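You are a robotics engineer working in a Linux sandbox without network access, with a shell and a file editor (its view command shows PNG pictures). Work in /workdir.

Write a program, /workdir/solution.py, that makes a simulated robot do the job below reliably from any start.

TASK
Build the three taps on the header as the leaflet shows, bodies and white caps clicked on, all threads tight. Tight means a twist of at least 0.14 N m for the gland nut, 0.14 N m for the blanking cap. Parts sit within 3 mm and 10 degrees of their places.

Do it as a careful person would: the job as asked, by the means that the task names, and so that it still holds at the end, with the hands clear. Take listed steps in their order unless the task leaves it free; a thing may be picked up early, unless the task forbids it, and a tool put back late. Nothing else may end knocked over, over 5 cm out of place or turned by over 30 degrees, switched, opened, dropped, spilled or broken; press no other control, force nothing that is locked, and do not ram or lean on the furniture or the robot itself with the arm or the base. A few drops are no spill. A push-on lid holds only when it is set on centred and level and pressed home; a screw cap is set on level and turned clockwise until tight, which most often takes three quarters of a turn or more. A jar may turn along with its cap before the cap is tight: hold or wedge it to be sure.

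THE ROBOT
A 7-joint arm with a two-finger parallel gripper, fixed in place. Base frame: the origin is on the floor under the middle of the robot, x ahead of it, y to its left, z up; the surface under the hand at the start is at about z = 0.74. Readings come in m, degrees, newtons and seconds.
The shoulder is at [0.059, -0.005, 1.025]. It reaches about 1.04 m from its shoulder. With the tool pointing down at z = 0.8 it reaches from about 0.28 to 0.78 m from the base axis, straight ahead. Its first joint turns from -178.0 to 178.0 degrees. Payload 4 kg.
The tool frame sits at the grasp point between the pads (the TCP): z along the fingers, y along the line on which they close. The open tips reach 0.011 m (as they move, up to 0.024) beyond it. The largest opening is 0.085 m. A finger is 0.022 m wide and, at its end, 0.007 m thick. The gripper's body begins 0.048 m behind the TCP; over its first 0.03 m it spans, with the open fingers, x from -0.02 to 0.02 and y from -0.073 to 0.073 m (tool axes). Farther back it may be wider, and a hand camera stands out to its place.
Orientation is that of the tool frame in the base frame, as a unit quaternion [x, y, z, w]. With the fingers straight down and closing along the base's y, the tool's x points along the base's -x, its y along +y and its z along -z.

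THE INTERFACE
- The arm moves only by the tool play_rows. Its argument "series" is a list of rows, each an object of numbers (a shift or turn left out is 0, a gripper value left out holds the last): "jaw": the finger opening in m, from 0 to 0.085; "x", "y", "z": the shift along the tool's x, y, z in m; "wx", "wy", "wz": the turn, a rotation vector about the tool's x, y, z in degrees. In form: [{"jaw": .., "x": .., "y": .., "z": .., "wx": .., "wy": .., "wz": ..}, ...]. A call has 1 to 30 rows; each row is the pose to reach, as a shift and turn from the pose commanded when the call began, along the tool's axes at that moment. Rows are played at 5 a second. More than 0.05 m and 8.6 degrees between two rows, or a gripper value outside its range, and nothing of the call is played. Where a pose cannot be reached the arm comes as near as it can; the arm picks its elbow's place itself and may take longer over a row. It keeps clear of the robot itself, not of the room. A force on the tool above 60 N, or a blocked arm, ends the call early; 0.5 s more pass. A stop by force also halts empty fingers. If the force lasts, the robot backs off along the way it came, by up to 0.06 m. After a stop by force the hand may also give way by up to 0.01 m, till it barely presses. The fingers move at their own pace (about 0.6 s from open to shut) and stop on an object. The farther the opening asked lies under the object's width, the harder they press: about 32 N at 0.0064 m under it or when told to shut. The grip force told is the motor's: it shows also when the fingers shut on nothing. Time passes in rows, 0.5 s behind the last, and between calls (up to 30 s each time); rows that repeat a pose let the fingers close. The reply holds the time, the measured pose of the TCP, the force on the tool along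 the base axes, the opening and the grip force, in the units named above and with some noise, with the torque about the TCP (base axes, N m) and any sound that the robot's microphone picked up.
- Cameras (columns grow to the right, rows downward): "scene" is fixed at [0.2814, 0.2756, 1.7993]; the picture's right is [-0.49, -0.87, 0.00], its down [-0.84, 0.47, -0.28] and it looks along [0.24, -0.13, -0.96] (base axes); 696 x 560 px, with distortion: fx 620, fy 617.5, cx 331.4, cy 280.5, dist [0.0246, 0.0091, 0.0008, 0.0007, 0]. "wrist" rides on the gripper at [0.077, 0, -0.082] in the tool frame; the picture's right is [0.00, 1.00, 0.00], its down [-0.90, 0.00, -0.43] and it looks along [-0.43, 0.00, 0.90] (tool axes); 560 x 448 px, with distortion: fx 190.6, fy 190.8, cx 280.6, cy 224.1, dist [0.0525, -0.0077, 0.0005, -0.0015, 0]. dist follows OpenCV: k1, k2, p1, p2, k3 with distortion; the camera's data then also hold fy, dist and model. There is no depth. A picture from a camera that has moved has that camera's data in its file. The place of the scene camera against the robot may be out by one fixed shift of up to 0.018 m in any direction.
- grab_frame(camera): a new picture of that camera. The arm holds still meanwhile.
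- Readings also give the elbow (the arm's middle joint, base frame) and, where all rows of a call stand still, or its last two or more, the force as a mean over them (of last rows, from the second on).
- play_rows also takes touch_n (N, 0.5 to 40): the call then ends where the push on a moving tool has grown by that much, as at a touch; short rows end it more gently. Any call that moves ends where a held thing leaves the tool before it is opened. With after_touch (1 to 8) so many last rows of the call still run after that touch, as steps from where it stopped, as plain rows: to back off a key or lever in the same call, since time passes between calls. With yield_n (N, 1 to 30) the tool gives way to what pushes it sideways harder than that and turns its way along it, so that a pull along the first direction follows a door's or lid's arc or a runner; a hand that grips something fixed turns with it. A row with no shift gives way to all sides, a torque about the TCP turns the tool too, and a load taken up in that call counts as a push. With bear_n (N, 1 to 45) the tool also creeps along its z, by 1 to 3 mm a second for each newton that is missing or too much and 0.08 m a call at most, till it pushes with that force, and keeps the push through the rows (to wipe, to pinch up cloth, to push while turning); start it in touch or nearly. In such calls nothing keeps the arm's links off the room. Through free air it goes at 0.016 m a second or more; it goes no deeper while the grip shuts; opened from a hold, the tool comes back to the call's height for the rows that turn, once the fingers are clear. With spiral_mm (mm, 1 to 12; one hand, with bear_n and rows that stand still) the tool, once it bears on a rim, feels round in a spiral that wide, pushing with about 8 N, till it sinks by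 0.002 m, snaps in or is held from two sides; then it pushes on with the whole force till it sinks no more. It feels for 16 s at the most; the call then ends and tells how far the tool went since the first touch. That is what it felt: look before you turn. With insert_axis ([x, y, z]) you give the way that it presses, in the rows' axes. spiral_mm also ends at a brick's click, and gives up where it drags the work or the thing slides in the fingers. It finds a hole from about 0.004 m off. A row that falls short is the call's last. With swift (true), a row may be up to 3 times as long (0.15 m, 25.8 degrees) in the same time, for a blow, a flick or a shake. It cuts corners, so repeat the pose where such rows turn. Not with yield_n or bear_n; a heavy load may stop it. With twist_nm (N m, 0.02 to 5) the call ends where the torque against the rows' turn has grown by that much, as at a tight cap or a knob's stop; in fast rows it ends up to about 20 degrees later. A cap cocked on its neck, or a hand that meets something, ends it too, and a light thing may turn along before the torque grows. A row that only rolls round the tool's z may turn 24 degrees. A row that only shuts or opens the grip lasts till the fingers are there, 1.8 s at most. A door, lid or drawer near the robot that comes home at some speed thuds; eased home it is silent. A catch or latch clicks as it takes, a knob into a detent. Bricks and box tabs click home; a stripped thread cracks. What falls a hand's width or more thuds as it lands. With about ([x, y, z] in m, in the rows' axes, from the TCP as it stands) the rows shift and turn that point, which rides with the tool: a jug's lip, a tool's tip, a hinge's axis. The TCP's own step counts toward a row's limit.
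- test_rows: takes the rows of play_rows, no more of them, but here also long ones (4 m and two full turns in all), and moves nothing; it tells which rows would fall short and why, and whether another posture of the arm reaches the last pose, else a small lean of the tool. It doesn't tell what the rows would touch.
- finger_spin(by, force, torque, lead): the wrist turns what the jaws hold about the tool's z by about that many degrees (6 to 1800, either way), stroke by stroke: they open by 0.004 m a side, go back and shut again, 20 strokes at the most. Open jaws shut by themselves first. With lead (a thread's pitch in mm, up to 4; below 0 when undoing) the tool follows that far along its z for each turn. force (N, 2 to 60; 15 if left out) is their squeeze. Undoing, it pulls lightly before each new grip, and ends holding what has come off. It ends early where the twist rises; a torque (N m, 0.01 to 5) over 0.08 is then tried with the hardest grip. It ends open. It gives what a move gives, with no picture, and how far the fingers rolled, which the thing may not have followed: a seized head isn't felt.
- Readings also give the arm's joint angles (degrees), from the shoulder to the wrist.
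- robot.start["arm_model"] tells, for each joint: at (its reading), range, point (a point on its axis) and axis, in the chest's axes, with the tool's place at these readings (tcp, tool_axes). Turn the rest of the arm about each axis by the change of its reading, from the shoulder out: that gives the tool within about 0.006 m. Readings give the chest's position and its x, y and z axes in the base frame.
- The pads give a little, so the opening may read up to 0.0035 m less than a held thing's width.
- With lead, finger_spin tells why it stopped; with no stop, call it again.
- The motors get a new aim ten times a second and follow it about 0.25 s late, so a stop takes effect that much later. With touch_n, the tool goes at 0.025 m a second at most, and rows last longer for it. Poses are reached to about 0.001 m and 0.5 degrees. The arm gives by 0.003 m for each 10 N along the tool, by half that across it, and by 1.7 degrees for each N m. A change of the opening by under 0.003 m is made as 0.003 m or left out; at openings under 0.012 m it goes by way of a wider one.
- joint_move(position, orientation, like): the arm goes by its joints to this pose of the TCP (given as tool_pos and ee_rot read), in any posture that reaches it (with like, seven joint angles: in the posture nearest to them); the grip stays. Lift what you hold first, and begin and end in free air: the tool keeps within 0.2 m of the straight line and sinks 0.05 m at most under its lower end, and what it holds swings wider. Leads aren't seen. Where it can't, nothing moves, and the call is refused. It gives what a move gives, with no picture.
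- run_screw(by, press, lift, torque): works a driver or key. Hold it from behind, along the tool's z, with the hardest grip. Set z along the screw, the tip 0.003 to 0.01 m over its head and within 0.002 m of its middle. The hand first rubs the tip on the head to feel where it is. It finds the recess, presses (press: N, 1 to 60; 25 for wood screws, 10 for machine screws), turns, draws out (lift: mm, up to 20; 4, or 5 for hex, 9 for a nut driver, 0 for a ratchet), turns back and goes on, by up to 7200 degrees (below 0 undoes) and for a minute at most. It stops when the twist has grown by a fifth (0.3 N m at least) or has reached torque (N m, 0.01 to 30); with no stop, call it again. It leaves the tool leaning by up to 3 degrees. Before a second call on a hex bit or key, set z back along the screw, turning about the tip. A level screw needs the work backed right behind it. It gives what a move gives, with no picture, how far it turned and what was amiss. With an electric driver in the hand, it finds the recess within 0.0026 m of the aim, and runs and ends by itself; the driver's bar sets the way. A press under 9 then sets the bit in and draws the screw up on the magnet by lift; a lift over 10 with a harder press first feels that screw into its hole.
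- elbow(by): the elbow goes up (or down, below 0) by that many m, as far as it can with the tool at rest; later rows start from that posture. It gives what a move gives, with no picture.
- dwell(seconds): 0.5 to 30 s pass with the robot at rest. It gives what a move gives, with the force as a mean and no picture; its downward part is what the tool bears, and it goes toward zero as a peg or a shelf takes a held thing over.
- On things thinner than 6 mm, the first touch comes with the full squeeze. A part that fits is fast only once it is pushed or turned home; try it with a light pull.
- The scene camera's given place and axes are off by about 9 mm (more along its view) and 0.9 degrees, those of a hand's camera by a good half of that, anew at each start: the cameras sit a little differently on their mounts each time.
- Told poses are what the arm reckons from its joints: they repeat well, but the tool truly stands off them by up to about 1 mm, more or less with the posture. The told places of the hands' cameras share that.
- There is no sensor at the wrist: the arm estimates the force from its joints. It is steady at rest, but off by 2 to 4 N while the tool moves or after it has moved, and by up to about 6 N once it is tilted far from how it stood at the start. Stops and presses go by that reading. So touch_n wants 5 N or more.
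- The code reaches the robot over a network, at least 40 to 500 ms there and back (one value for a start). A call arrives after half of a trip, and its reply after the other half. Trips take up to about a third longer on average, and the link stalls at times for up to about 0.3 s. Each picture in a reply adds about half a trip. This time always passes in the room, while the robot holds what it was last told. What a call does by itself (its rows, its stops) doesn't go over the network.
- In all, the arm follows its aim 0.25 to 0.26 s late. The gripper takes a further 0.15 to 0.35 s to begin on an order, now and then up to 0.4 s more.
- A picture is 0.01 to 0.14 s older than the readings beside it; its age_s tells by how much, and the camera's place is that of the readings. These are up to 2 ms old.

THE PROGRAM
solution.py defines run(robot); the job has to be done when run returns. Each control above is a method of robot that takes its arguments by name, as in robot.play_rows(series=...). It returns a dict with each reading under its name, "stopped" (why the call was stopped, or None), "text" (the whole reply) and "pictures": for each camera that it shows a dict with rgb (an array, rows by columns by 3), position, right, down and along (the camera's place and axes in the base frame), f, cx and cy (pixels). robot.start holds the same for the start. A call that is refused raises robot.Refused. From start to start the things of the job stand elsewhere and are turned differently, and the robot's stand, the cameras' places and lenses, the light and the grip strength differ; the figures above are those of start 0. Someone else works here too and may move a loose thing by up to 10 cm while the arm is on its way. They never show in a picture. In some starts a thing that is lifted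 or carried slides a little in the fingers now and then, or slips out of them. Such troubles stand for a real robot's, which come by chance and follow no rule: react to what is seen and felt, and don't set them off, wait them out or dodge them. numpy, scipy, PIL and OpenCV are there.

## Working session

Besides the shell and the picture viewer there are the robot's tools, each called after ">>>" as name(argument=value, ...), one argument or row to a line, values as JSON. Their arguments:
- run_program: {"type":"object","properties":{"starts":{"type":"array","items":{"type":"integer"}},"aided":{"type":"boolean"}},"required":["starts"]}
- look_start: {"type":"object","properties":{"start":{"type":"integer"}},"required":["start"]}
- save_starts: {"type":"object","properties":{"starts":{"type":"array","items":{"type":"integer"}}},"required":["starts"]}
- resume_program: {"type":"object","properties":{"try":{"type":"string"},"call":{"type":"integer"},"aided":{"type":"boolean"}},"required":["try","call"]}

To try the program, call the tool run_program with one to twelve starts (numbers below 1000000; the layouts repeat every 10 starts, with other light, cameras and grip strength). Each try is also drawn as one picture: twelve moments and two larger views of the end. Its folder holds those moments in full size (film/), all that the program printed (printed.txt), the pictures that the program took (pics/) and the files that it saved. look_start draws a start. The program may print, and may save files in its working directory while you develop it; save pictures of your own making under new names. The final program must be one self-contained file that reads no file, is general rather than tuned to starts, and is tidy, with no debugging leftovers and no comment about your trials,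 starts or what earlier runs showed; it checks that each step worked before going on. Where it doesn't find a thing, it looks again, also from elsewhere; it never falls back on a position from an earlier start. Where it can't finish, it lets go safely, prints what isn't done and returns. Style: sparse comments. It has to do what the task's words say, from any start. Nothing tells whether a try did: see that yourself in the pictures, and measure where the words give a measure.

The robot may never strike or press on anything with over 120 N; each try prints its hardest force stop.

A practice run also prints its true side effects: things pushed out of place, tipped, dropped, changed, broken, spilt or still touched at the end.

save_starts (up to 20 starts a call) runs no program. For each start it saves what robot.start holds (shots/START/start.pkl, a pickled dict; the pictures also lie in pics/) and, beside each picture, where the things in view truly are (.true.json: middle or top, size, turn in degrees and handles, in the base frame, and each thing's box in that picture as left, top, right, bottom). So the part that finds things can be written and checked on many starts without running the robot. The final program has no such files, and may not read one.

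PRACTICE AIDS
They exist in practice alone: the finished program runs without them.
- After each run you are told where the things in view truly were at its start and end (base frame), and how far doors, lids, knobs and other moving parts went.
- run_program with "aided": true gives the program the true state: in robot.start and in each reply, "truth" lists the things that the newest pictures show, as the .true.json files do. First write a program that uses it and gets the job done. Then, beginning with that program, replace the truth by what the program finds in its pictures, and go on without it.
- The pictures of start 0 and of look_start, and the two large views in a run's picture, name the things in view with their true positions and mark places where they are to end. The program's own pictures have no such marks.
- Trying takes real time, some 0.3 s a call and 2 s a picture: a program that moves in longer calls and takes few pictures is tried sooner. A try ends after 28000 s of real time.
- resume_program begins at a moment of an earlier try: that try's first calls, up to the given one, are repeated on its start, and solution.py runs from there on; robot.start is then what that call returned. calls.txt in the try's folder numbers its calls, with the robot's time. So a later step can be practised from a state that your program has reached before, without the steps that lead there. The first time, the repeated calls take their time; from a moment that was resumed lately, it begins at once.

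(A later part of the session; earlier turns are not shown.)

```bash
cd /workdir/src; ls -la; cat build; wc -l *.py; cat a_vision.py
```

```text
total 96
drwxr-xr-x  2 agent agent  4096 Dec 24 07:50 .
drwxr-xr-x 13 agent agent  4096 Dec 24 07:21 ..
-rw-r--r--  1 agent agent 27198 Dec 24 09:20 a_vision.py
-rw-r--r--  1 agent agent  8312 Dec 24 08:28 b_arm.py
-rwxr-xr-x  1 agent agent   147 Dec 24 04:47 build
-rw-r--r--  1 agent agent 35523 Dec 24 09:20 c_job.py
-rw-r--r--  1 agent agent  5414 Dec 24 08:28 z_dev.py
#!/bin/sh
cd /workdir/src
cat a_vision.py b_arm.py c_job.py z_dev.py "$@" | grep -v '# DEV$' > ../solution.py; python -m py_compile ../solution.py
  603 a_vision.py
  177 b_arm.py
  739 c_job.py
   71 z_dev.py
 1590 total
"""Builds the three taps on the header. Lengths are in mm and angles in degrees."""
from collections import Counter
from contextlib import suppress
from dataclasses import dataclass
from functools import cached_property
from itertools import islice, product

import cv2
import numpy as np
from numpy.linalg import inv, norm
from scipy.spatial.transform import Rotation

TABLE = 740.0
BENCH = np.array([[330.0, -660.0], [880.0, 740.0]])


class Trouble(Exception):
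    """A step did not work, and may be tried again."""


# ---------------------------------------------------------------- geometry

def frame(at=(0, 0, 0), yaw=0.0, pitch=0.0, roll=0.0):
    pose = np.eye(4)
    pose[:3, :3] = Rotation.from_euler('ZYX', [yaw, pitch, roll], degrees=True).as_matrix()
    pose[:3, 3] = at
    return pose


def hand(at, heading, lean=0.0, side=0.0):
    """Fingers down, camera towards the heading; with a lean the fingers point that way too."""
    return frame(at, heading, -lean, 180 + side)


def nudge(six):
    pose = frame(six[:3])
    pose[:3, :3] = Rotation.from_rotvec(six[3:], degrees=True).as_matrix()
    return pose


def raised(pose, by):
    return frame((0, 0, by)) @ pose


def moved(pose, points):
    return np.asarray(points, float) @ pose[:3, :3].T + pose[:3, 3]


def unit(v):
    return v / (norm(v, axis=-1, keepdims=True) + 1e-12)


def bearing(v):
    return np.degrees(np.arctan2(v[1], v[0]))


def wrap(angle, period=360):
    return (angle + period / 2) % period - period / 2


def ring(radius, z, n=32):
    a = np.arange(n) * 2 * np.pi / n
    return np.c_[radius * np.cos(a), radius * np.sin(a), np.full(n, z)]


def oblong(x, y, z):
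    return np.array([[-x, -y, z], [x, -y, z], [x, y, z], [-x, y, z]], float)


def drum(radius, low, high):
    return ring(radius, low), ring(radius, high)


def rod(radius, a, b):
    way = np.subtract(b, a)
    pose = frame(a, pitch=bearing(way[[2, 0]]))
    return tuple(moved(pose, loop) for loop in drum(radius, 0, norm(way)))


class Solid:
    """Convex blocks, each between two anticlockwise loops, flat marks on them, and pipes whose ends are no edges."""

    def __init__(self, blocks, marks=(), pipes=()):
        self.blocks, self.marks, self.pipes = list(blocks), list(marks), list(pipes)
        self.planes, edges = [], []
        for index, (low, high) in enumerate(self.blocks + self.pipes):
            side = unit(np.cross(np.roll(low, -1, 0) - low, high - low))
            under, over = -self.normal(low), self.normal(high)
            normals = np.vstack([side, under, over])
            self.planes.append((normals, (normals * np.vstack([low, low[0], high[0]])).sum(1)))
            edges += zip(low, high, side, np.roll(side, 1, 0))
            if index < len(self.blocks):
                edges += zip(low, np.roll(low, -1, 0), side, [under] * len(low))
                edges += zip(high, np.roll(high, -1, 0), side, [over] * len(low))
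        for loop in self.marks:
            up = [self.normal(loop)] * len(loop)
            edges += zip(loop, np.roll(loop, -1, 0), up, up)
        samples = []
        for a, b, left, right in edges:
            n = max(1, round(norm(b - a) / 1.5))
            samples += [(a + (b - a) * (i + 0.5) / n, unit(b - a), left, right) for i in range(n)]
        self.points, self.tangents, self.left, self.right = np.array(samples).transpose(1, 0, 2)
        bend = (self.left * self.right).sum(1)
        self.smooth = (bend > 0.6) & (bend < 0.9999)

    @staticmethod
    def normal(loop):
        return unit(np.cross(loop, np.roll(loop, -1, 0)).sum(0))

    def joined(self, other, pose):
        pairs = (self.blocks, other.blocks), (self.marks, other.marks), (self.pipes, other.pipes)
        return Solid(*(own + [moved(pose, piece) for piece in new] for own, new in pairs))

    def hides(self, points, eye):
        hidden = np.zeros(len(points), bool)
        for normals, offsets in self.planes:
            rate = (eye - points) @ normals.T + 1e-9
            meet = (offsets - 0.1 - points @ normals.T) / rate
            hidden |= np.where(rate < 0, meet, 0).max(1, initial=0) < np.where(rate > 0, meet, 1).min(1)
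        return hidden

    def outline(self, eye):
        """The edge points that show from the eye, and their tangents."""
        left = ((eye - self.points) * self.left).sum(1) > 0
        right = ((eye - self.points) * self.right).sum(1) > 0
        shown = np.flatnonzero(np.where(self.smooth, left != right, left | right))
        shown = shown[~self.hides(self.points[shown], eye)]
        return self.points[shown], self.tangents[shown]


# ---------------------------------------------------------------- the parts

@dataclass(frozen=True, eq=False)
class Kind:
    name: str
    solid: Solid
    height: float
    width: float  # where it is gripped
    tips: float  # height of the fingertips over its foot
    period: float  # turn after which it looks the same; 0 if round
    hue: float | None
    rings: tuple  # radii of the round edges of its top
    skin: np.ndarray  # points that show its colour
    falls: tuple = ((-90, 0), (180, 0))  # pitch and spin of the other ways that it can lie

    @property
    def middle(self):
        return np.array([0, 0, self.height / 2])

    @cached_property
    def stances(self):
        """The ways that it rests on a floor, upright first. The others are righted by tipping them towards x."""
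        return [np.eye(4)] + [self.grounded(frame(pitch=pitch) @ frame(yaw=spin)) for pitch, spin in self.falls]

    def grounded(self, pose):
        x, y, _ = moved(pose, self.middle)
        return frame((-x, -y, -moved(pose, self.solid.points)[:, 2].min())) @ pose

    def stance(self, pose):
        return max(self.stances, key=lambda stance: stance[2, :3] @ pose[2, :3])


def bore(radius):
    return ring(radius, 0)[::-1]


def handle_kind(colour, hue):
    wing = [(8.5, -4.6), (22.5, -3.2), (24.3, -2.2), (25, 0), (24.3, 2.2), (22.5, 3.2), (8.5, 4.6)]
    wings = np.c_[np.vstack([wing, np.negative(wing)]), np.zeros(14)]
    solid = Solid([(oblong(8.5, 8.5, 0), oblong(8.5, 8.5, 14)), (wings, wings + (0, 0, 13.5))],
                  [oblong(3.1, 3.1, 14), oblong(3.1, 3.1, 0)[::-1], oblong(8.5, 4.5, 0)[::-1]])
    skin = np.array([(s * x, 0, 13) for s in (-1, 1) for x in range(6, 23, 2)])
    return Kind(colour + ' handle', solid, 14, 17, 3, 180, hue, (), skin, ((-90, 90), (180, 90)))


SEAL = Kind('seal', Solid([drum(18, 0, 8)], [ring(12.9, 8), bore(12.9)]),
            8, 11, 4, 0, 142, (18, 12.9), ring(15.5, 7), ((-90, 0),))
SPOUT = [(0, 0, 28), (40, 0, 28.5), (46.5, 0, 25.5), (52.5, 0, 10)]
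BODY = Kind('body', Solid([drum(17.5, 0, 37.5), drum(12.9, 37.5, 50)], [ring(7.6, 50), bore(13)],
                          [rod(7.5, a, b) for a, b in zip(SPOUT, SPOUT[1:])]),
            50, 27, 39, 360, None, (12.9, 7.6), ring(10.4, 50), ((-90, -101), (-90, 0), (-90, 101), (153, 0)))
STEM = [drum(3.1, 30, 47), drum(2.5, 47, 57)]
SPINDLE = Kind('spindle', Solid([drum(6.9, 0, 30)], [], STEM), 57, 5.5, 34.5, 90, 42, (),
               np.vstack([ring(5.5, 28, 8), [(0, 0, z) for z in range(18, 55, 2)]]), ((-90, 0),))
SOCKETED = Solid([], [ring(6.9, 30)], [drum(6.9, 13, 30), *STEM])
NUT = Kind('gland nut', Solid([drum(18.2, 0, 16)], [ring(4.4, 16), bore(14.2)]),
           16, 36, 3, 0, None, (18.2, 4.4), ring(11, 16))
CAP = Kind('white cap', Solid([drum(8.5, 0, 12.3), (ring(8.5, 12.3), ring(6.5, 14))], [bore(3.4)]),
           14, 17, 3, 0, None, (8.4,), ring(4, 14))
BLANK = Kind('blanking cap', Solid([drum(17.7, 0, 22)], [bore(13.3)]), 22, 35.5, 10, 0, 44, (17.7,), ring(11, 22))
HANDLES = [handle_kind('red', 0), handle_kind('blue', 222), handle_kind('orange', 22)]

OUTLETS = np.array([(x, 0, 0) for x in (-76, 0, 76, 144)], float)
OUTLET_HEIGHT = 70
LABELS = OUTLETS[:3] + (0, -62, -59.5)
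HEADER = Solid([tuple(loop + at for loop in drum(12.5, -24, -1)) for at in OUTLETS],
               [ring(7.75, 0) + at for at in OUTLETS] + [oblong(27.75, 8.8, 0) + at for at in LABELS])
MAIN_PIPE = moved(frame((0, 0, -43), pitch=90), np.vstack([ring(18, x, 12) for x in range(-95, 164, 6)]))


# ---------------------------------------------------------------- seeing

def tip(opening):
    """How far the fingertips stand beyond the TCP."""
    return 11 + 57.15 * (np.sqrt(1 - (opening / 114.3 - 0.103) ** 2) - 0.767)


class View:
    """A picture of the wrist camera, with the tool pose that it was taken at."""

    def __init__(self, picture, tool, opening, mount):
        rgb = cv2.GaussianBlur(picture['rgb'].astype(np.float32), (0, 0), 0.6)
        lit = rgb[rgb.sum(2) >= np.median(rgb.sum(2))] + 1
        self.rgb = rgb / np.median(lit / lit.mean(1, keepdims=True), 0)
        self.focal = np.array([picture['f'], picture.get('fy', picture['f'])])
        self.centre = np.array([picture['cx'], picture['cy']])
        self.dist = picture.get('dist', np.zeros(5))
        self.tool, self.opening, self.mount = tool, opening, mount
        self.mask = self.masked_for = None

    @property
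    def camera(self):
        return self.tool @ self.mount

    def pixels(self, points, camera=None):
        local = moved(inv(self.camera if camera is None else camera), points)
        x, y = (local[..., i] / np.maximum(local[..., 2], 1) for i in (0, 1))
        k1, k2, p1, p2, k3 = self.dist
        r2 = np.minimum(x * x + y * y, 5)
        gain = 1 + r2 * (k1 + r2 * (k2 + r2 * k3)) + 2 * p1 * y.clip(-3, 3) + 2 * p2 * x.clip(-3, 3)
        return np.stack([x * gain + p2 * r2, y * gain + p1 * r2], -1) * self.focal + self.centre

    @staticmethod
    def sample(image, uv, how=cv2.INTER_LINEAR):
        flat = uv.astype(np.float32).reshape(len(uv), -1, 2)
        return cv2.remap(image, flat, None, how).reshape(uv.shape[:-1] + image.shape[2:])

    def clear(self):
        """1 where the gripper does not hide the room."""
        if not np.array_equal(self.masked_for, self.mount):
            self.mask, self.masked_for = self.draw_mask(), self.mount.copy()
        return self.mask

    def draw_mask(self):
        y, z = self.opening / 2, tip(self.opening)
        pieces = ([(11.5, y - 0.5, z + 0.5), (11.5, y + 8, z + 0.5), (11.5, y - 0.5, z - 39), (11, y + 20, z - 39),
                   (9, y + 15, z - 5)],
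                  [(20, y + 2, z - 38), (20, y + 14, z - 38), (14, y + 32, z - 44), (20, 3, -75), (20, 73, -70)],
                  [(20, -1, -46), (20, 80, -46), (60, -1, -70), (60, 80, -70)])
        mask = np.zeros(self.rgb.shape[:2], np.float32)
        mask[4:-4, 4:-4] = 1
        for piece in pieces:
            for side in (-1, 1):
                corners = np.vstack([np.multiply(piece, (s, side, 1)) for s in (-1, 1)])
                cv2.fillConvexPoly(mask, cv2.convexHull(np.int32(self.pixels(corners, self.mount).round())), 0)
        return mask

    @cached_property
    def grain(self):
        return float(np.median(norm(self.rgb[:240, 2:] - self.rgb[:240, :-2], axis=2))) / 2

    @cached_property
    def white(self):
        return np.percentile(self.rgb, 90)

    @cached_property
    def edges(self):
        return edge_field(self.rgb, self.grain)

    def outline(self, solid, pose):
        """Edge points of the solid in its own frame, their pixels, and the edges' normals there."""
        points, tangents = solid.outline(moved(inv(pose), self.camera[:3, 3]))
        uv = self.pixels(moved(pose, points))
        along = unit(self.pixels(moved(pose, points + 0.1 * tangents)) - uv)
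        shown = self.sample(self.clear(), uv) > 0.99
        return points[shown], uv[shown], along[shown, ::-1] * (-1, 1)

    def nearest_edges(self, uv, across, reach):
        steps = np.arange(-reach - 1, reach + 1.01, 0.25)
        line = uv[:, None] + across[:, None] * steps[:, None]
        along = across[:, None, ::-1] * (-1, 1)
        profile = sum(self.sample(self.rgb, line + k * along, cv2.INTER_CUBIC) for k in (-1, 0, 1)) / 3
        slope = norm(profile[:, 4:] - profile[:, :-4], axis=2)
        before, here, after, steps = slope[:, :-2], slope[:, 1:-1], slope[:, 2:], steps[3:-3]
        merit = here * (here >= before) * (here > after) * np.exp(-0.5 * (steps / reach) ** 2)
        best = np.arange(len(uv)), merit.argmax(1)
        fine = 0.125 * (before - after)[best] / np.minimum((before + after - 2 * here)[best], -1e-6)
        weight = np.clip((merit[best] / self.grain - 1.5) / 5, 0, 1)
        return uv + across * (steps[best[1]] + fine.clip(-0.25, 0.25))[:, None], weight


def edge_field(rgb, grain):
    """Edge direction as a doubled angle, with a length near 1 on any edge that is clear of the grain."""
    gy, gx = np.gradient(rgb, axis=(0, 1))
    xx, yy, xy = (gx * gx).sum(2), (gy * gy).sum(2), (gx * gy).sum(2)
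    power = xx + yy
    scale = (power + cv2.dilate(power, np.ones((3, 3)))) / 2 + (2 * grain + 0.02 * rgb.mean(2)) ** 2
    return np.dstack([xx - yy, 2 * xy]) / scale[..., None]


def hue_of(rgb):
    r, g, b = np.moveaxis(rgb, -1, 0)
    return np.degrees(np.arctan2(np.sqrt(3) * (g - b), 2 * r - g - b))


def colour_match(rgb, hue):
    vivid = np.clip((np.ptp(rgb, axis=-1) / (rgb.max(-1) + 20) - 0.15) / 0.2, 0, 1)
    if hue is None:
        return 1 - vivid ** 2
    return vivid * np.exp(-(wrap(hue_of(rgb) - hue) / (12 if hue < 60 else 28)) ** 4)


def support(view, solid, pose):
    """How well the picture's edges bear out the solid at this pose, and on how many points."""
    _, uv, across = view.outline(solid, pose)
    if len(uv) < 10:
        return 0.0, 0
    doubled = np.c_[across[:, 0] ** 2 - across[:, 1] ** 2, 2 * across.prod(1)]
    return float((view.sample(view.edges, uv) * doubled).sum(1).mean()), len(uv)


def mean_support(views, solid, pose):
    values, counts = np.array([support(view, solid, pose) for view in views]).T
    return values @ counts / (counts.sum() + 1)


def adjust(matches, pose, slack, scale, about=None, mount_slack=None, x=None):
    """Robust least squares for a pose, and for the camera's mount if that has slack."""
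    about = pose if about is None else about
    rest = inv(about) @ pose
    slack = np.r_[slack, [] if mount_slack is None else mount_slack]
    x = np.zeros(len(slack)) if x is None else x
    weights = np.concatenate([match[4] for match in matches])

    def misses(x):
        placed = about @ nudge(x[:6]) @ rest
        shift = nudge(x[6:]) if len(x) > 6 else np.eye(4)
        return np.concatenate([((view.pixels(moved(placed, points), view.camera @ shift) - uv) * across).sum(1)
                               for view, points, uv, across, _ in matches])

    miss = misses(x)
    slopes = np.array([(misses(x + step) - miss) / 0.001 for step in 0.001 * np.eye(len(x))])
    for _ in range(6):
        weighted = slopes * weights / (1 + (miss / scale) ** 2)
        x = x - np.linalg.solve(weighted @ slopes.T + np.diag(slack ** -2.0), weighted @ miss + x / slack ** 2)
        miss = misses(x)
    return x


def edge_matches(views, solid, pose, reach):
    matches = []
    for view in views:
        points, uv, across = view.outline(solid, pose)
        if len(uv):
            found, weight = view.nearest_edges(uv, across, reach)
            matches.append((view, points, found, across, weight))
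    return matches


def fit(views, solid, pose, slack, reaches=(4, 2.5, 1.5, 1.5), about=None):
    """Draws the solid onto the edges in the views; slack is its freedom along and about the axes of `about`."""
    about = pose if about is None else about
    x, fitted = None, pose
    for reach in reaches:
        matches = edge_matches(views, solid, fitted, reach)
        if matches:
            x = adjust(matches, pose, slack, reach / 3, about, x=x)
            fitted = about @ nudge(x) @ inv(about) @ pose
    return fitted


def plane(low, high, z, step):
    x, y = np.meshgrid(np.arange(low[0], high[0], step), np.arange(low[1], high[1], step))
    return np.dstack([x, y, np.full(x.shape, z)])


def overlay(views, points, measure, margin):
    """Mean of measure(rgb, view) on a level grid over the views, the steep ones counting most."""
    total, weights = 0, 1e-3
    for view in views:
        uv = view.pixels(points)
        weight = cv2.erode(view.sample(view.clear(), uv), np.ones((margin, margin)))
        if weight.any():
            weight = weight * unit(view.camera[:3, 3] - points)[..., 2] ** 4
            total, weights = total + weight * measure(view.sample(view.rgb, uv), view), weights + weight
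    return np.float32(total / weights + np.zeros(points.shape[:2]))


def ring_response(rgb, grain, radii):
    n = int(max(radii)) + 2
    y, x = np.mgrid[-n:n + 1, -n:n + 1]
    r2 = x * x + y * y + 1e-6
    bands = [np.exp(-((np.sqrt(r2) - radius) / 0.7) ** 2) for radius in radii]
    band = np.mean([b / b.sum() for b in bands], 0)
    field = edge_field(rgb, grain)
    return (cv2.filter2D(field[..., 0], -1, band * (x * x - y * y) / r2)
            + cv2.filter2D(field[..., 1], -1, band * 2 * x * y / r2))


def peaks(response, spacing, count):
    rows, columns = np.nonzero((response == cv2.dilate(response, np.ones((spacing, spacing)))) & (response > 0.1))
    order = np.argsort(-response[rows, columns])[:count]
    return rows[order], columns[order]


def find_header(views):
    """A rough pose from the three labels and the four bores, and how well they match."""
    step = 2
    tops, plate = (plane(*BENCH, TABLE + OUTLET_HEIGHT + z, step) for z in (0, LABELS[0, 2]))
    bores = overlay(views, tops, lambda rgb, view: cv2.dilate(
        ring_response(rgb, view.grain, (7.75 / step, 12.5 / step)), np.ones((7, 7))), 21)
    clues = [(cv2.blur(bores, (5, 5)), at) for at in OUTLETS]
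    for kind, at in zip(HANDLES, LABELS):
        clues.append((cv2.blur(overlay(views, plate, lambda rgb, _: colour_match(rgb, kind.hue), 21), (9, 9)), at))
    best = 0, np.eye(4)
    for yaw in range(-180, 180, 2):
        turn = frame(yaw=yaw)
        score = sum(np.roll(clue, -np.int32((moved(turn, at) / step).round())[1::-1], (0, 1)) for clue, at in clues)
        if score.max() / len(clues) > best[0]:
            best = score.max() / len(clues), frame(tops.reshape(-1, 3)[score.argmax()], yaw)
    return best


def landmark_matches(views, header):
    """The bores and labels, each sought on its own near where it should show."""
    patch = plane((-55, -40), (56, 41), 0, 1)
    radius = norm(patch[26:-26, 41:-41], axis=2)
    mouth = np.float32((radius < 12) - 1.8 * (radius < 7.75))
    label = np.pad(np.ones((17, 55), np.float32), 6)
    marks = [(at, mouth, None) for at in OUTLETS] + [(at, label, kind.hue) for at, kind in zip(LABELS, HANDLES)]
    matches = []
    for view in views:
        clear = view.clear()
        for at, template, hue in marks:
            uv = view.pixels(moved(header, patch + at))
            rgb = view.sample(view.rgb, uv)
            image = rgb.mean(2) if hue is None else colour_match(rgb, hue)
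            score = cv2.matchTemplate(np.float32(image), template, cv2.TM_CCOEFF_NORMED)
            _, top, _, (column, row) = cv2.minMaxLoc(score)
            rows, columns = template.shape
            if top > 0.6 and view.sample(clear, uv[row:row + rows, column:column + columns]).min() > 0:
                found = uv[row + rows // 2, column + columns // 2]
                matches.append((view, np.array([at, at]), found, np.eye(2), np.ones(2)))
    return matches


def calibrate(views, header, mount):
    """Finds the header and corrects the camera's mount, which all views share, in place."""
    for reach in (12, 6, 3, 2, 1.5, 1.5, 1.5):
        matches = landmark_matches(views, header) if reach > 3 else edge_matches(views, HEADER, header, reach)
        if len(matches) < 3:
            raise Trouble('the header does not show')
        x = adjust(matches, header, (20, 20, 2, 0.001, 0.001, 5), reach / 3, mount_slack=(8, 8, 8, 1, 1, 1))
        header, mount[:] = header @ nudge(x[:6]), mount @ nudge(x[6:])
    return header


def skin_colours(views, kind, pose):
    for view in views:
        uv = view.pixels(moved(pose, kind.skin))
        shown = view.sample(view.clear(), uv) > 0.99
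        if shown.mean() > 0.5:
            yield view, view.sample(view.rgb, uv[shown])


def likeness(views, kind, pose, solid=None):
    """0 to 1: how much the views look like this part at this pose, by its edges and its colour."""
    tints = [colour_match(rgb, kind.hue).mean() for _, rgb in skin_colours(views, kind, pose)]
    return mean_support(views, solid or standing(kind), pose) * min(1, 1.5 * np.mean(tints or 0))


def whiteness(views, kind, pose):
    """0 to 1 for a white cap, which is told from the trays' pegs by its shade; 1 for other parts."""
    if kind is not CAP:
        return 1
    shades = [rgb.mean() / view.white for view, rgb in skin_colours(views, kind, pose)]
    return min(1, np.mean(shades or 0) / 0.9) ** 2


def standing(kind):
    return SOCKETED if kind is SPINDLE else kind.solid


def evidence(views, solid, pose, par=0.1):
    """Grows with every edge point that is borne out better than par."""
    values, counts = np.array([support(view, solid, pose) for view in views]).T
    return (values - par) @ counts


def best_turn(views, solid, pose, turns):
    return max((pose @ frame(yaw=turn) for turn in turns), key=lambda turned: evidence(views, solid, turned))


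def settle(views, kind, pose, floors):
    """Fits a part that stands at one of the heights floors(place); its likeness and pose."""
    slack = 3, 3, 0.01, 0.01, 0.01, 5 if kind.period > 90 else 0.01
    shifts = [np.zeros(3), *ring(3, 0, 6)] if kind is SPINDLE else [np.zeros(3)]
    poses = [fit(views, standing(kind), frame(shift) @ raised(pose, floor - pose[2, 3]), slack)
             for floor in floors(pose[:3, 3]) for shift in shifts]
    pose = max(poses, key=lambda pose: np.mean([support(view, standing(kind), pose)[0] for view in views]))
    return likeness(views, kind, pose), pose


def nearest_views(views, solid, pose):
    """Of many views, the three nearest that show the solid; of a few, all that do."""
    views = sorted(views, key=lambda view: norm((view.camera - pose)[:3, 3]))
    return list(islice((view for view in views if support(view, solid, pose)[1]), 3 if len(views) > 5 else None))


def locate(views, kind, at, floors):
    """The likeness and pose of a part that stands within a few mm of this place."""
    solid, at = standing(kind), np.r_[at[:2], floors(at).mean()]
    views = nearest_views(views, solid, frame(at))
    if not views:
        return 0.0, frame(at)
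    pose, slack = frame(at), (5, 5, 2, 0.01, 0.01)
    if kind in HANDLES:
        starts = [fit(views, solid, frame(at, yaw), (*slack, 20)) for yaw in range(0, 180, 15)]
        pose = max(starts, key=lambda start: mean_support(views, solid, start))
    if kind is BODY:
        pose = fit(views, solid, pose, (*slack, 0.01))
        if mean_support(views, solid, pose) > 0.15:
            pose = best_turn(views, solid, pose, range(0, 360, 3))
    return settle(views, kind, pose, floors)


def find(views, kind, floors, area=BENCH, count=8):
    """Standing parts of a kind, as (likeness, pose), the best first."""
    step = 1.25
    top = kind.skin[:, 2].mean()
    points = plane(*area, TABLE + 2 + top, step)

    def measure(rgb, view):
        if not kind.rings:
            return cv2.GaussianBlur(colour_match(rgb, kind.hue), (0, 0), (9 if kind in HANDLES else 4) / step)
        tint = cv2.GaussianBlur(colour_match(rgb, kind.hue), (0, 0), 0.7 * kind.rings[0] / step)
        tint = np.minimum(5 * tint, 1) if kind.hue else tint
        return tint * ring_response(rgb, view.grain, np.divide(kind.rings, step))

    places = points[peaks(overlay(views, points, measure, 15), 15, count)] - (0, 0, top)
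    found = []
    for score, pose in sorted((locate(views, kind, at, floors) for at in places), key=lambda found: -found[0]):
        if all(norm(pose[:2, 3] - other[:2, 3]) > 15 for _, other in found):
            found.append((score, pose))
    return found


def silhouette(solid, pose, step):
    """The edge field of the solid as seen from above the origin."""
    points, tangents = solid.outline(moved(inv(pose), (0, 0, 250)))
    cells = np.int32((moved(pose, points)[:, 1::-1] / step).round())
    n = abs(cells).max() + 3
    x, y = pose[:2, :3] @ tangents.T
    field = np.zeros((2 * n + 1, 2 * n + 1, 2), np.float32)
    np.add.at(field, tuple((cells + n).T), np.c_[y * y - x * x, -2 * x * y] / len(points))
    return cv2.GaussianBlur(field, (0, 0), 0.7)


def guesses(views, kind, stance, floors, area, count):
    """The poses in this stance whose outline matches the views best."""
    step = 1.25
    points = plane(*area, TABLE + 4 + moved(stance, kind.middle)[2], step)

    def measure(rgb, view):
        tint = cv2.dilate(colour_match(rgb, kind.hue), np.ones((5, 5)))
        return np.moveaxis(edge_field(rgb, view.grain), 2, 0) * tint

    field = np.dstack(overlay(views, points, measure, 5) * np.ones((2, 1, 1), np.float32))
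    best, yaws = np.zeros((2, *field.shape[:2]), np.float32)
    for yaw in range(0, 360, 10 if kind.period or abs(stance[2, 2]) < 0.5 else 360):
        pattern = silhouette(kind.solid, frame(yaw=yaw) @ stance, step)
        response = sum(cv2.filter2D(field[..., i], -1, pattern[..., i], borderType=cv2.BORDER_CONSTANT) for i in (0, 1))
        best, yaws = np.maximum(best, response), np.where(response > best, yaw, yaws)
    found = peaks(best, 15, count)
    return [frame((*at[:2], floors(at).max()), yaw) @ stance for at, yaw in zip(points[found], yaws[found])]


def fit_askew(views, kind, pose, trials):
    """The best free fit from the pose, shifted and turned in these ways about the upper end of its axis."""
    crown = frame(moved(pose, kind.middle * (1 + pose[2, 2])))
    poses = [fit(views, kind.solid, crown @ nudge(trial) @ inv(crown) @ pose, (4, 4, 4, 3, 3, 5),
                 (4, 4, 2.5, 1.5, 1.5), crown) for trial in trials]
    return max(((evidence(views, kind.solid, pose, 0.25), pose) for pose in poses), key=lambda one: one[0])


def search(views, kind, floors, area, count):
    """Parts of a kind that lie in any way, also askew, as (likeness, pose), the best borne out first."""
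    found = []
    jolts = np.diag([0, 0, 5, 15, 15, 0])[1:5]
    for stance in kind.stances:
        turns = range(0, 360, 180 if abs(stance[2, 2]) < 0.5 else 45 if kind is BODY else 360)
        fits = []
        for guess in guesses(views, kind, stance, floors, area, count):
            if near := nearest_views(views, kind.solid, guess):
                fits += [(*fit_askew(near, kind, guess, [(0, 0, 0, 0, 0, turn)]), near) for turn in turns]
        fits.sort(key=lambda one: -one[0])
        for rank, (merit, pose, near) in enumerate(fits):
            for _ in range(2 * (rank < 2)):
                merit, pose = fit_askew(near, kind, pose, [*jolts, *-jolts[1:]])
            sunk = floors(moved(pose, kind.middle)).min() - moved(pose - stance, kind.middle)[2]
            if sunk < 2.5 + kind.height / 10:
                found.append((merit, likeness(near, kind, pose, kind.solid), pose))
    return [(score, pose) for _, score, pose in sorted(found, key=lambda one: -one[0])]
```

```bash
cd /workdir/src; cat b_arm.py; cat z_dev.py
```

```text
from a_vision import *  # DEV


# ---------------------------------------------------------------- moving

MOUNT = frame((77, 0, -82), pitch=-25.475) @ frame(yaw=90)


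class Arm:
    UPPER, FORE = 421, 314
    FOLDED, REACH = 275, 728  # shoulder to wrist
    WRIST = 310  # wrist to TCP
    BEND, ROLL = 112, 140  # usable turn of the last two joints, either way

    def __init__(self, robot):
        self.robot = robot
        self.heard = ''
        self.read(robot.dwell(seconds=0.5))
        self.aim, self.unsure = self.pose, False
        self.shoulder = 1000 * np.add(self.reply['chest position'], (0.06, 0, 0))
        self.mount = MOUNT.copy()

    def read(self, reply):
        self.reply = reply
        self.pose = frame(1000 * np.array(reply['tool_pos']))
        self.pose[:3, :3] = Rotation.from_quat(reply['ee_rot']).as_matrix()
        self.opening = 1000 * reply['opening']
        self.heard += ' '.join(line for line in reply['text'].splitlines() if line.startswith('heard'))

    def play(self, poses, jaws=(), **limits):
        """Goes through the poses, setting the jaws at (index, opening); True if a limit ended the move."""
        for first in range(0, len(poses), 30):
            rows, turn = [], np.zeros(3)
            for index, pose in enumerate(poses[first:first + 30], first):
                step = inv(self.aim) @ pose
                short = Rotation.from_matrix(step[:3, :3]).as_rotvec(degrees=True)
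                turn = short if norm(short - turn) < 180 else short - 360 * unit(short)
                values = np.r_[step[:3, 3] / 1000, turn, [opening / 1000 for at, opening in jaws if at == index]]
                rows.append(dict(zip(('x', 'y', 'z', 'wx', 'wy', 'wz', 'jaw'), values.round(6).tolist())))
            try:
                self.read(self.robot.play_rows(series=rows, **limits))
            except self.robot.Refused as refusal:
                raise Trouble(refusal) from None
            self.aim = pose
            why = self.reply['stopped']
            if not why and (norm((self.pose - pose)[:3, 3]) > 20 or norm((self.pose - pose)[:3, :3]) > 0.15):
                why = 'the arm fell short of its aim'
            if why:
                self.aim, self.unsure = self.pose, True
                if limits and 'asked' in why:
                    return True
                raise Trouble(why)
        return False

    def unwind(self, pose):
        """Goes to the pose by the joints, in a plain posture with the elbow up."""
        with suppress(self.robot.Refused):
            self.read(self.robot.joint_move(position=(pose[:3, 3] / 1000).tolist(), like=[0, 15, 0, 90, 0, 65, 0],
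                                            orientation=Rotation.from_matrix(pose[:3, :3]).as_quat().tolist()))
            self.aim, self.unsure = self.pose, True

    def azimuth(self, at):
        return bearing(at[:2] - self.shoulder[:2])

    def roll(self, pose):
        return wrap(bearing(pose[:, 0]) - self.azimuth(pose[:, 3]))

    def wrist(self, pose):
        return pose[:3, 3] - self.WRIST * pose[:3, 2] - self.shoulder

    def pointing(self, pose):
        """The way the fingers point, in the axes of the forearm when the elbow is up."""
        wrist = self.wrist(pose)
        cosine = (wrist @ wrist + self.FORE ** 2 - self.UPPER ** 2) / (2 * self.FORE * norm(wrist))
        dip = np.degrees(np.arccos(cosine.clip(-1, 1)) - np.arcsin(unit(wrist)[2]))
        return pose[:3, 2] @ frame(yaw=bearing(wrist), pitch=dip)[:3, :3]

    def within_reach(self, pose):
        """The pose, leant outwards or inwards as far as it must be."""
        axis = unit(np.cross(pose[:3, 2], pose[:3, 3] - self.shoulder))
        pose = pose.copy()
        for _ in range(120):
            stretch = norm(self.wrist(pose))
            if self.FOLDED - 10 <= stretch <= self.REACH:
                return pose
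            pose[:3, :3] = nudge(np.r_[0, 0, 0, np.sign(stretch - self.REACH) * axis / 2])[:3, :3] @ pose[:3, :3]
        raise Trouble('out of reach')

    def path(self, corners, pace):
        """Steps along straight legs, turning the way that keeps the last joint off its ends."""
        states = []
        for pose in [self.aim, *corners]:
            angles = Rotation.from_matrix(pose[:3, :3] * (1, -1, -1)).as_euler('ZYX', degrees=True)
            roll = self.roll(pose)
            if not states:
                roll += 360 * round((self.reply['joint angles'][6] - roll) / 360)
            states.append(np.r_[pose[:3, 3], roll + self.azimuth(pose[:, 3]), -angles[1], angles[2]])
        poses = []
        for a, b in zip(states, states[1:]):
            n = int(max(norm((b - a)[:3]) / pace, norm((b - a)[3:]) / 7.5)) + 1
            while True:
                leg = [self.within_reach(hand(s[:3], *s[3:])) for s in np.linspace(a, b, n + 1)]
                turns = Rotation.from_matrix(np.array(leg)[:, :3, :3])
                if np.degrees((turns[:-1].inv() * turns[1:]).magnitude().max()) < 8:
                    break
                n += 1
            poses += leg[1:]
        return poses

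    def move(self, *corners, pace=40, jaw=None):
        """Moves through free air and comes to rest, where the readings correct the reckoned aim."""
        for _ in range(3):
            poses = self.path(corners, pace)
            self.play(poses + poses[-1:] * 2, [] if jaw is None else [(0, jaw)])
            miss = inv(self.aim) @ self.pose
            miss = np.r_[miss[:3, 3], Rotation.from_matrix(miss[:3, :3]).as_rotvec(degrees=True)]
            there = norm(miss) < 2
            self.aim = self.aim @ nudge(miss * (1 if self.unsure or not there else 0.35))
            self.unsure, corners = False, corners[-1:]
            if there:
                return
        raise Trouble('the arm fell short of its aim')

    def feel(self, pose, force=6, pace=4):
        """Moves until the tool meets something; True if it did."""
        return self.play(self.path([pose], pace), touch_n=force)

    def descend(self, pose, allowance=2, pace=4):
        """Feels its way down; True if it came within the allowance. A lone touch may be the force reading's noise."""
        before = np.inf
        while True:
            if not self.feel(pose, pace=pace) or self.pose[2, 3] < pose[2, 3] + allowance:
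                return True
            if self.pose[2, 3] > before - 1.5:
                return False
            before = self.pose[2, 3]

    def lift(self, by, pace=8):
        self.move(raised(self.aim, by), pace=pace)

    def jaw(self, opening):
        self.play([self.aim] * 2, [(0, opening)])

    def look(self):
        picture = self.robot.grab_frame(camera='wrist')['pictures']['wrist']
        return View(picture, self.pose, self.opening, self.mount)

    def effort(self, pose):
        """How awkward a pose is; infinite if the arm cannot take it."""
        stretch, roll, (along, _, up) = norm(self.wrist(pose)), abs(self.roll(pose)), self.pointing(pose)
        if not self.FOLDED < stretch < self.REACH or roll > self.ROLL or along < np.cos(np.radians(self.BEND)):
            return np.inf
        return max(0, stretch - 700) / 30 + max(0, roll - 110) / 30 + 15 * max(0, up + 0.3)


def crowding(tool, opening, obstacles, room=5):
    """Grows as obstacle points come nearer than `room` to the fingers, the hand or its camera."""
    y, z = opening / 2, tip(opening)
    boxes = np.array([[(-11, 0, z - 38), (11, y + 7.5, z)], [(-8, 0, z - 40), (8, y + 14, z - 8)],
                      [(-20, 0, z - 65), (20, y + 32, z - 39)], [(-20, 0, -80), (20, 70, -45)],
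                      [(-45, 0, -280), (45, 70, -70)], [(0, 0, -110), (97, 25, -62)]])
    points = moved(inv(tool), obstacles)
    points[:, 1] = abs(points[:, 1])
    gap = np.maximum(boxes[:, :1] - points, points - boxes[:, 1:]).max(2).min(0)
    return np.sqrt((np.clip(1 - gap / room, 0, 1.1) ** 4).sum())


def cheapest(options, extra):
    """From (cost, option) pairs, the pair whose cost is least once extra(option) is added."""
    best = np.inf, None
    for cost, option in sorted(options, key=lambda pair: pair[0]):
        if cost >= best[0]:
            break
        best = min(best, (cost + extra(option), option), key=lambda pair: pair[0])
    if best[1] is None:
        raise Trouble('out of reach')
    return best


# ======== DEV ========
import pickle, traceback, time
np.set_printoptions(precision=1, suppress=True, linewidth=200)
LOG = []; NOTES = []; LAST = {}
def six(T): return np.r_[T[:3, 3], Rotation.from_matrix(T[:3, :3]).as_rotvec(degrees=True)]
def brief(arm):
    o = arm.reply
    return f"t={o['clock']:.0f} #{len(LOG)} p={arm.pose[:3,3]} psi={bearing(arm.pose[:,0]):.0f} F={np.array(o.get('mean force', o['contact_force']))} Mz={o['moment'][2]} op={arm.opening:.1f} gf={o['grasp_force']}"
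def true_near(at, name=''):
    T = [t for t in LAST.get('truth') or [] if (name.split()[-1:] == t['name'].split()[-1:] and ('blank' in name) == ('blank' in t['name'])) or not name]
    T = [t for t in T if norm(np.array(t['centre'][:2]) * 1000 - at[:2]) < 40]
    return ' '.join(f"TRUE{np.array(t['centre'])*1000} y{t['yaw']} t{t['tilt']}" for t in T)
def note(what, **k):
    g = k.get; job = g('job'); s = ''
    if what == 'calibrated':
        M0 = frame((77, 0, -82), pitch=-25.475) @ frame(yaw=90)
        d = np.array([six(inv(job.header) @ fit([v], HEADER, job.header, (3, 3, 3, .01, .01, 1), (2, 1.5))) for v in g('views')[:10]])
        s = f"header {six(job.header)} mount {six(inv(M0) @ job.arm.mount).round(2).tolist()} sup {mean_support(g('views')[:10], HEADER, job.header):.2f} spread {d.std(0)[:3].round(2).tolist()}"
        NOTES.append((what, len(LOG), dict(mount=job.arm.mount.copy(), header=job.header)))
    elif what == 'stock': s = f'#{len(LOG)} ' + ' '.join(f"{p.kind.name[:3]}{p.score:.2f}({p.pose[0,3]:.0f},{p.pose[1,3]:.0f})" for p in job.loose)
    elif what == 'step': s = f"=========== {g('step')} t={g('arm').reply['clock']:.0f} #{len(LOG)}"
    elif what == 'sight': s = f"#{len(LOG)} " + ' '.join(f"{a:.2f}{p[:3,3]}" for a, p in g('found'))
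    elif what == 'plan':
        T = g('part').pose @ inv(g('grip').pose)
        s = f"cost {g('cost'):.1f} psi {bearing(T[:,0]):.0f} lean {np.degrees(np.arcsin(T[2,0])):.0f} w {g('grip').width} crowd {crowding(T, g('grip').wide, g('obstacles')):.1f}"
        NOTES.append((what, len(LOG), dict(kind=g('part').kind.name, pose=g('part').pose, tool=T, obstacles=np.float32(g('obstacles')), wide=g('grip').wide)))
    elif what == 'pick':
        p = g('part'); s = f"#{len(LOG)} {g('score'):.2f} {six(p.pose)} {true_near(p.pose[:3,3], p.kind.name)}"
        NOTES.append((what, len(LOG), dict(kind=p.kind.name, pose=p.pose, n=len(g('views')))))
    elif what == 'stands':
        v = g('view'); held = v.tool @ job.grip.pose; k = job.grip.kind
        s = f"#{len(LOG)} psi {bearing(v.tool[:,0]):.0f} dH {g('shift')[:2]} {mean_support([v], job.built, g('header')):.2f} mid {moved(held,(0,0,k.height/2))} {true_near(held[:3,3], k.name)}"
        NOTES.append((what, len(LOG), dict(kind=k.name, pose=held, header=job.header, done=len(job.done))))
    elif what == 'inspect':
        st = g('step'); o = g('offset'); s = f"#{len(LOG)} {g('score'):.2f} gap {o[2,3]:.1f} turn {bearing(o[:,0]):.1f} tilt {np.degrees(np.arcsin(norm(o[:2,2]))):.0f} {true_near(g('pose')[:3,3], st.kind.name)}"
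        NOTES.append((what, len(LOG), dict(kind=st.kind.name, pose=g('pose'), header=job.header, done=len(job.done))))
    elif what == 'header':
        s = f"#{len(LOG)} {six(g('header'))} d {six(inv(job.header) @ g('header'))[[0,1,5]]} {mean_support(g('views'), job.built, g('header')):.2f}"
        NOTES.append((what, len(LOG), dict(header=g('header'), done=len(job.done))))
    elif what in ('examined', 'suspects'):
        s = f"#{len(LOG)} {g('missing', '')} " + ' | '.join(f"{p.score:.2f} {p.at} t{np.degrees(np.arccos(min(1, p.pose[2,2]))):.0f}" for p in g('found')[:5])
        if what == 'examined':
            s += ' ' + true_near(g('part').at, g('part').kind.name)
            NOTES.append((what, len(LOG), dict(kind=g('part').kind.name, at=g('part').at, pose=g('found')[0].pose if g('found') else None)))
    elif what == 'trouble': s = brief(job.arm) + ' ' + job.arm.heard
    else:
        s = ' '.join(brief(v) + ' ' + v.heard[-12:] * (what == 'click') if n == 'arm' else f"off {(g('arm').pose - v)[:2,3]}" if n == 'tool' else f'{n}={v:.2f}' if isinstance(v, float) else f'{n}={v}' for n, v in k.items())
    print(' ', what, s)
class Proxy:
    def __init__(s, r): s.r = r; s.start = r.start; s.Refused = r.Refused
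    def __getattr__(s, n):
        def f(**k):
            try: o = getattr(s.r, n)(**k)
            except s.Refused as e: print('    #', len(LOG), 'STOP refused', n, e); raise
            if 'out of reach' in o['text']: print('    #', len(LOG), 'STOP short', o['text'].split('out of reach')[1][35:135].split('\n')[0], o['joint angles'])
            if n == 'grab_frame': LAST['truth'] = o.get('truth')
            e = dict(o); e['pictures'] = {c: {**p, 'rgb': cv2.imencode('.png', p['rgb'], [cv2.IMWRITE_PNG_COMPRESSION, 1])[1]} for c, p in (o.get('pictures') or {}).items()}
            LOG.append((n, k, e))
            h = [l for l in o['text'].splitlines() if l.startswith('heard')]
            if o.get('stopped') and 'asked' not in o['stopped']: print('    #', len(LOG), 'STOP', o['stopped'])
            if h: print('    #', len(LOG), h)
            return {a: b for a, b in o.items() if a != 'truth'}
        return f
_run = run
def run(robot):
    try: _run(Proxy(robot))
    except Exception: print(traceback.format_exc())
    finally:
        pickle.dump((LOG, NOTES), open('log.pkl', 'wb')); print('\n' * 2500)
```

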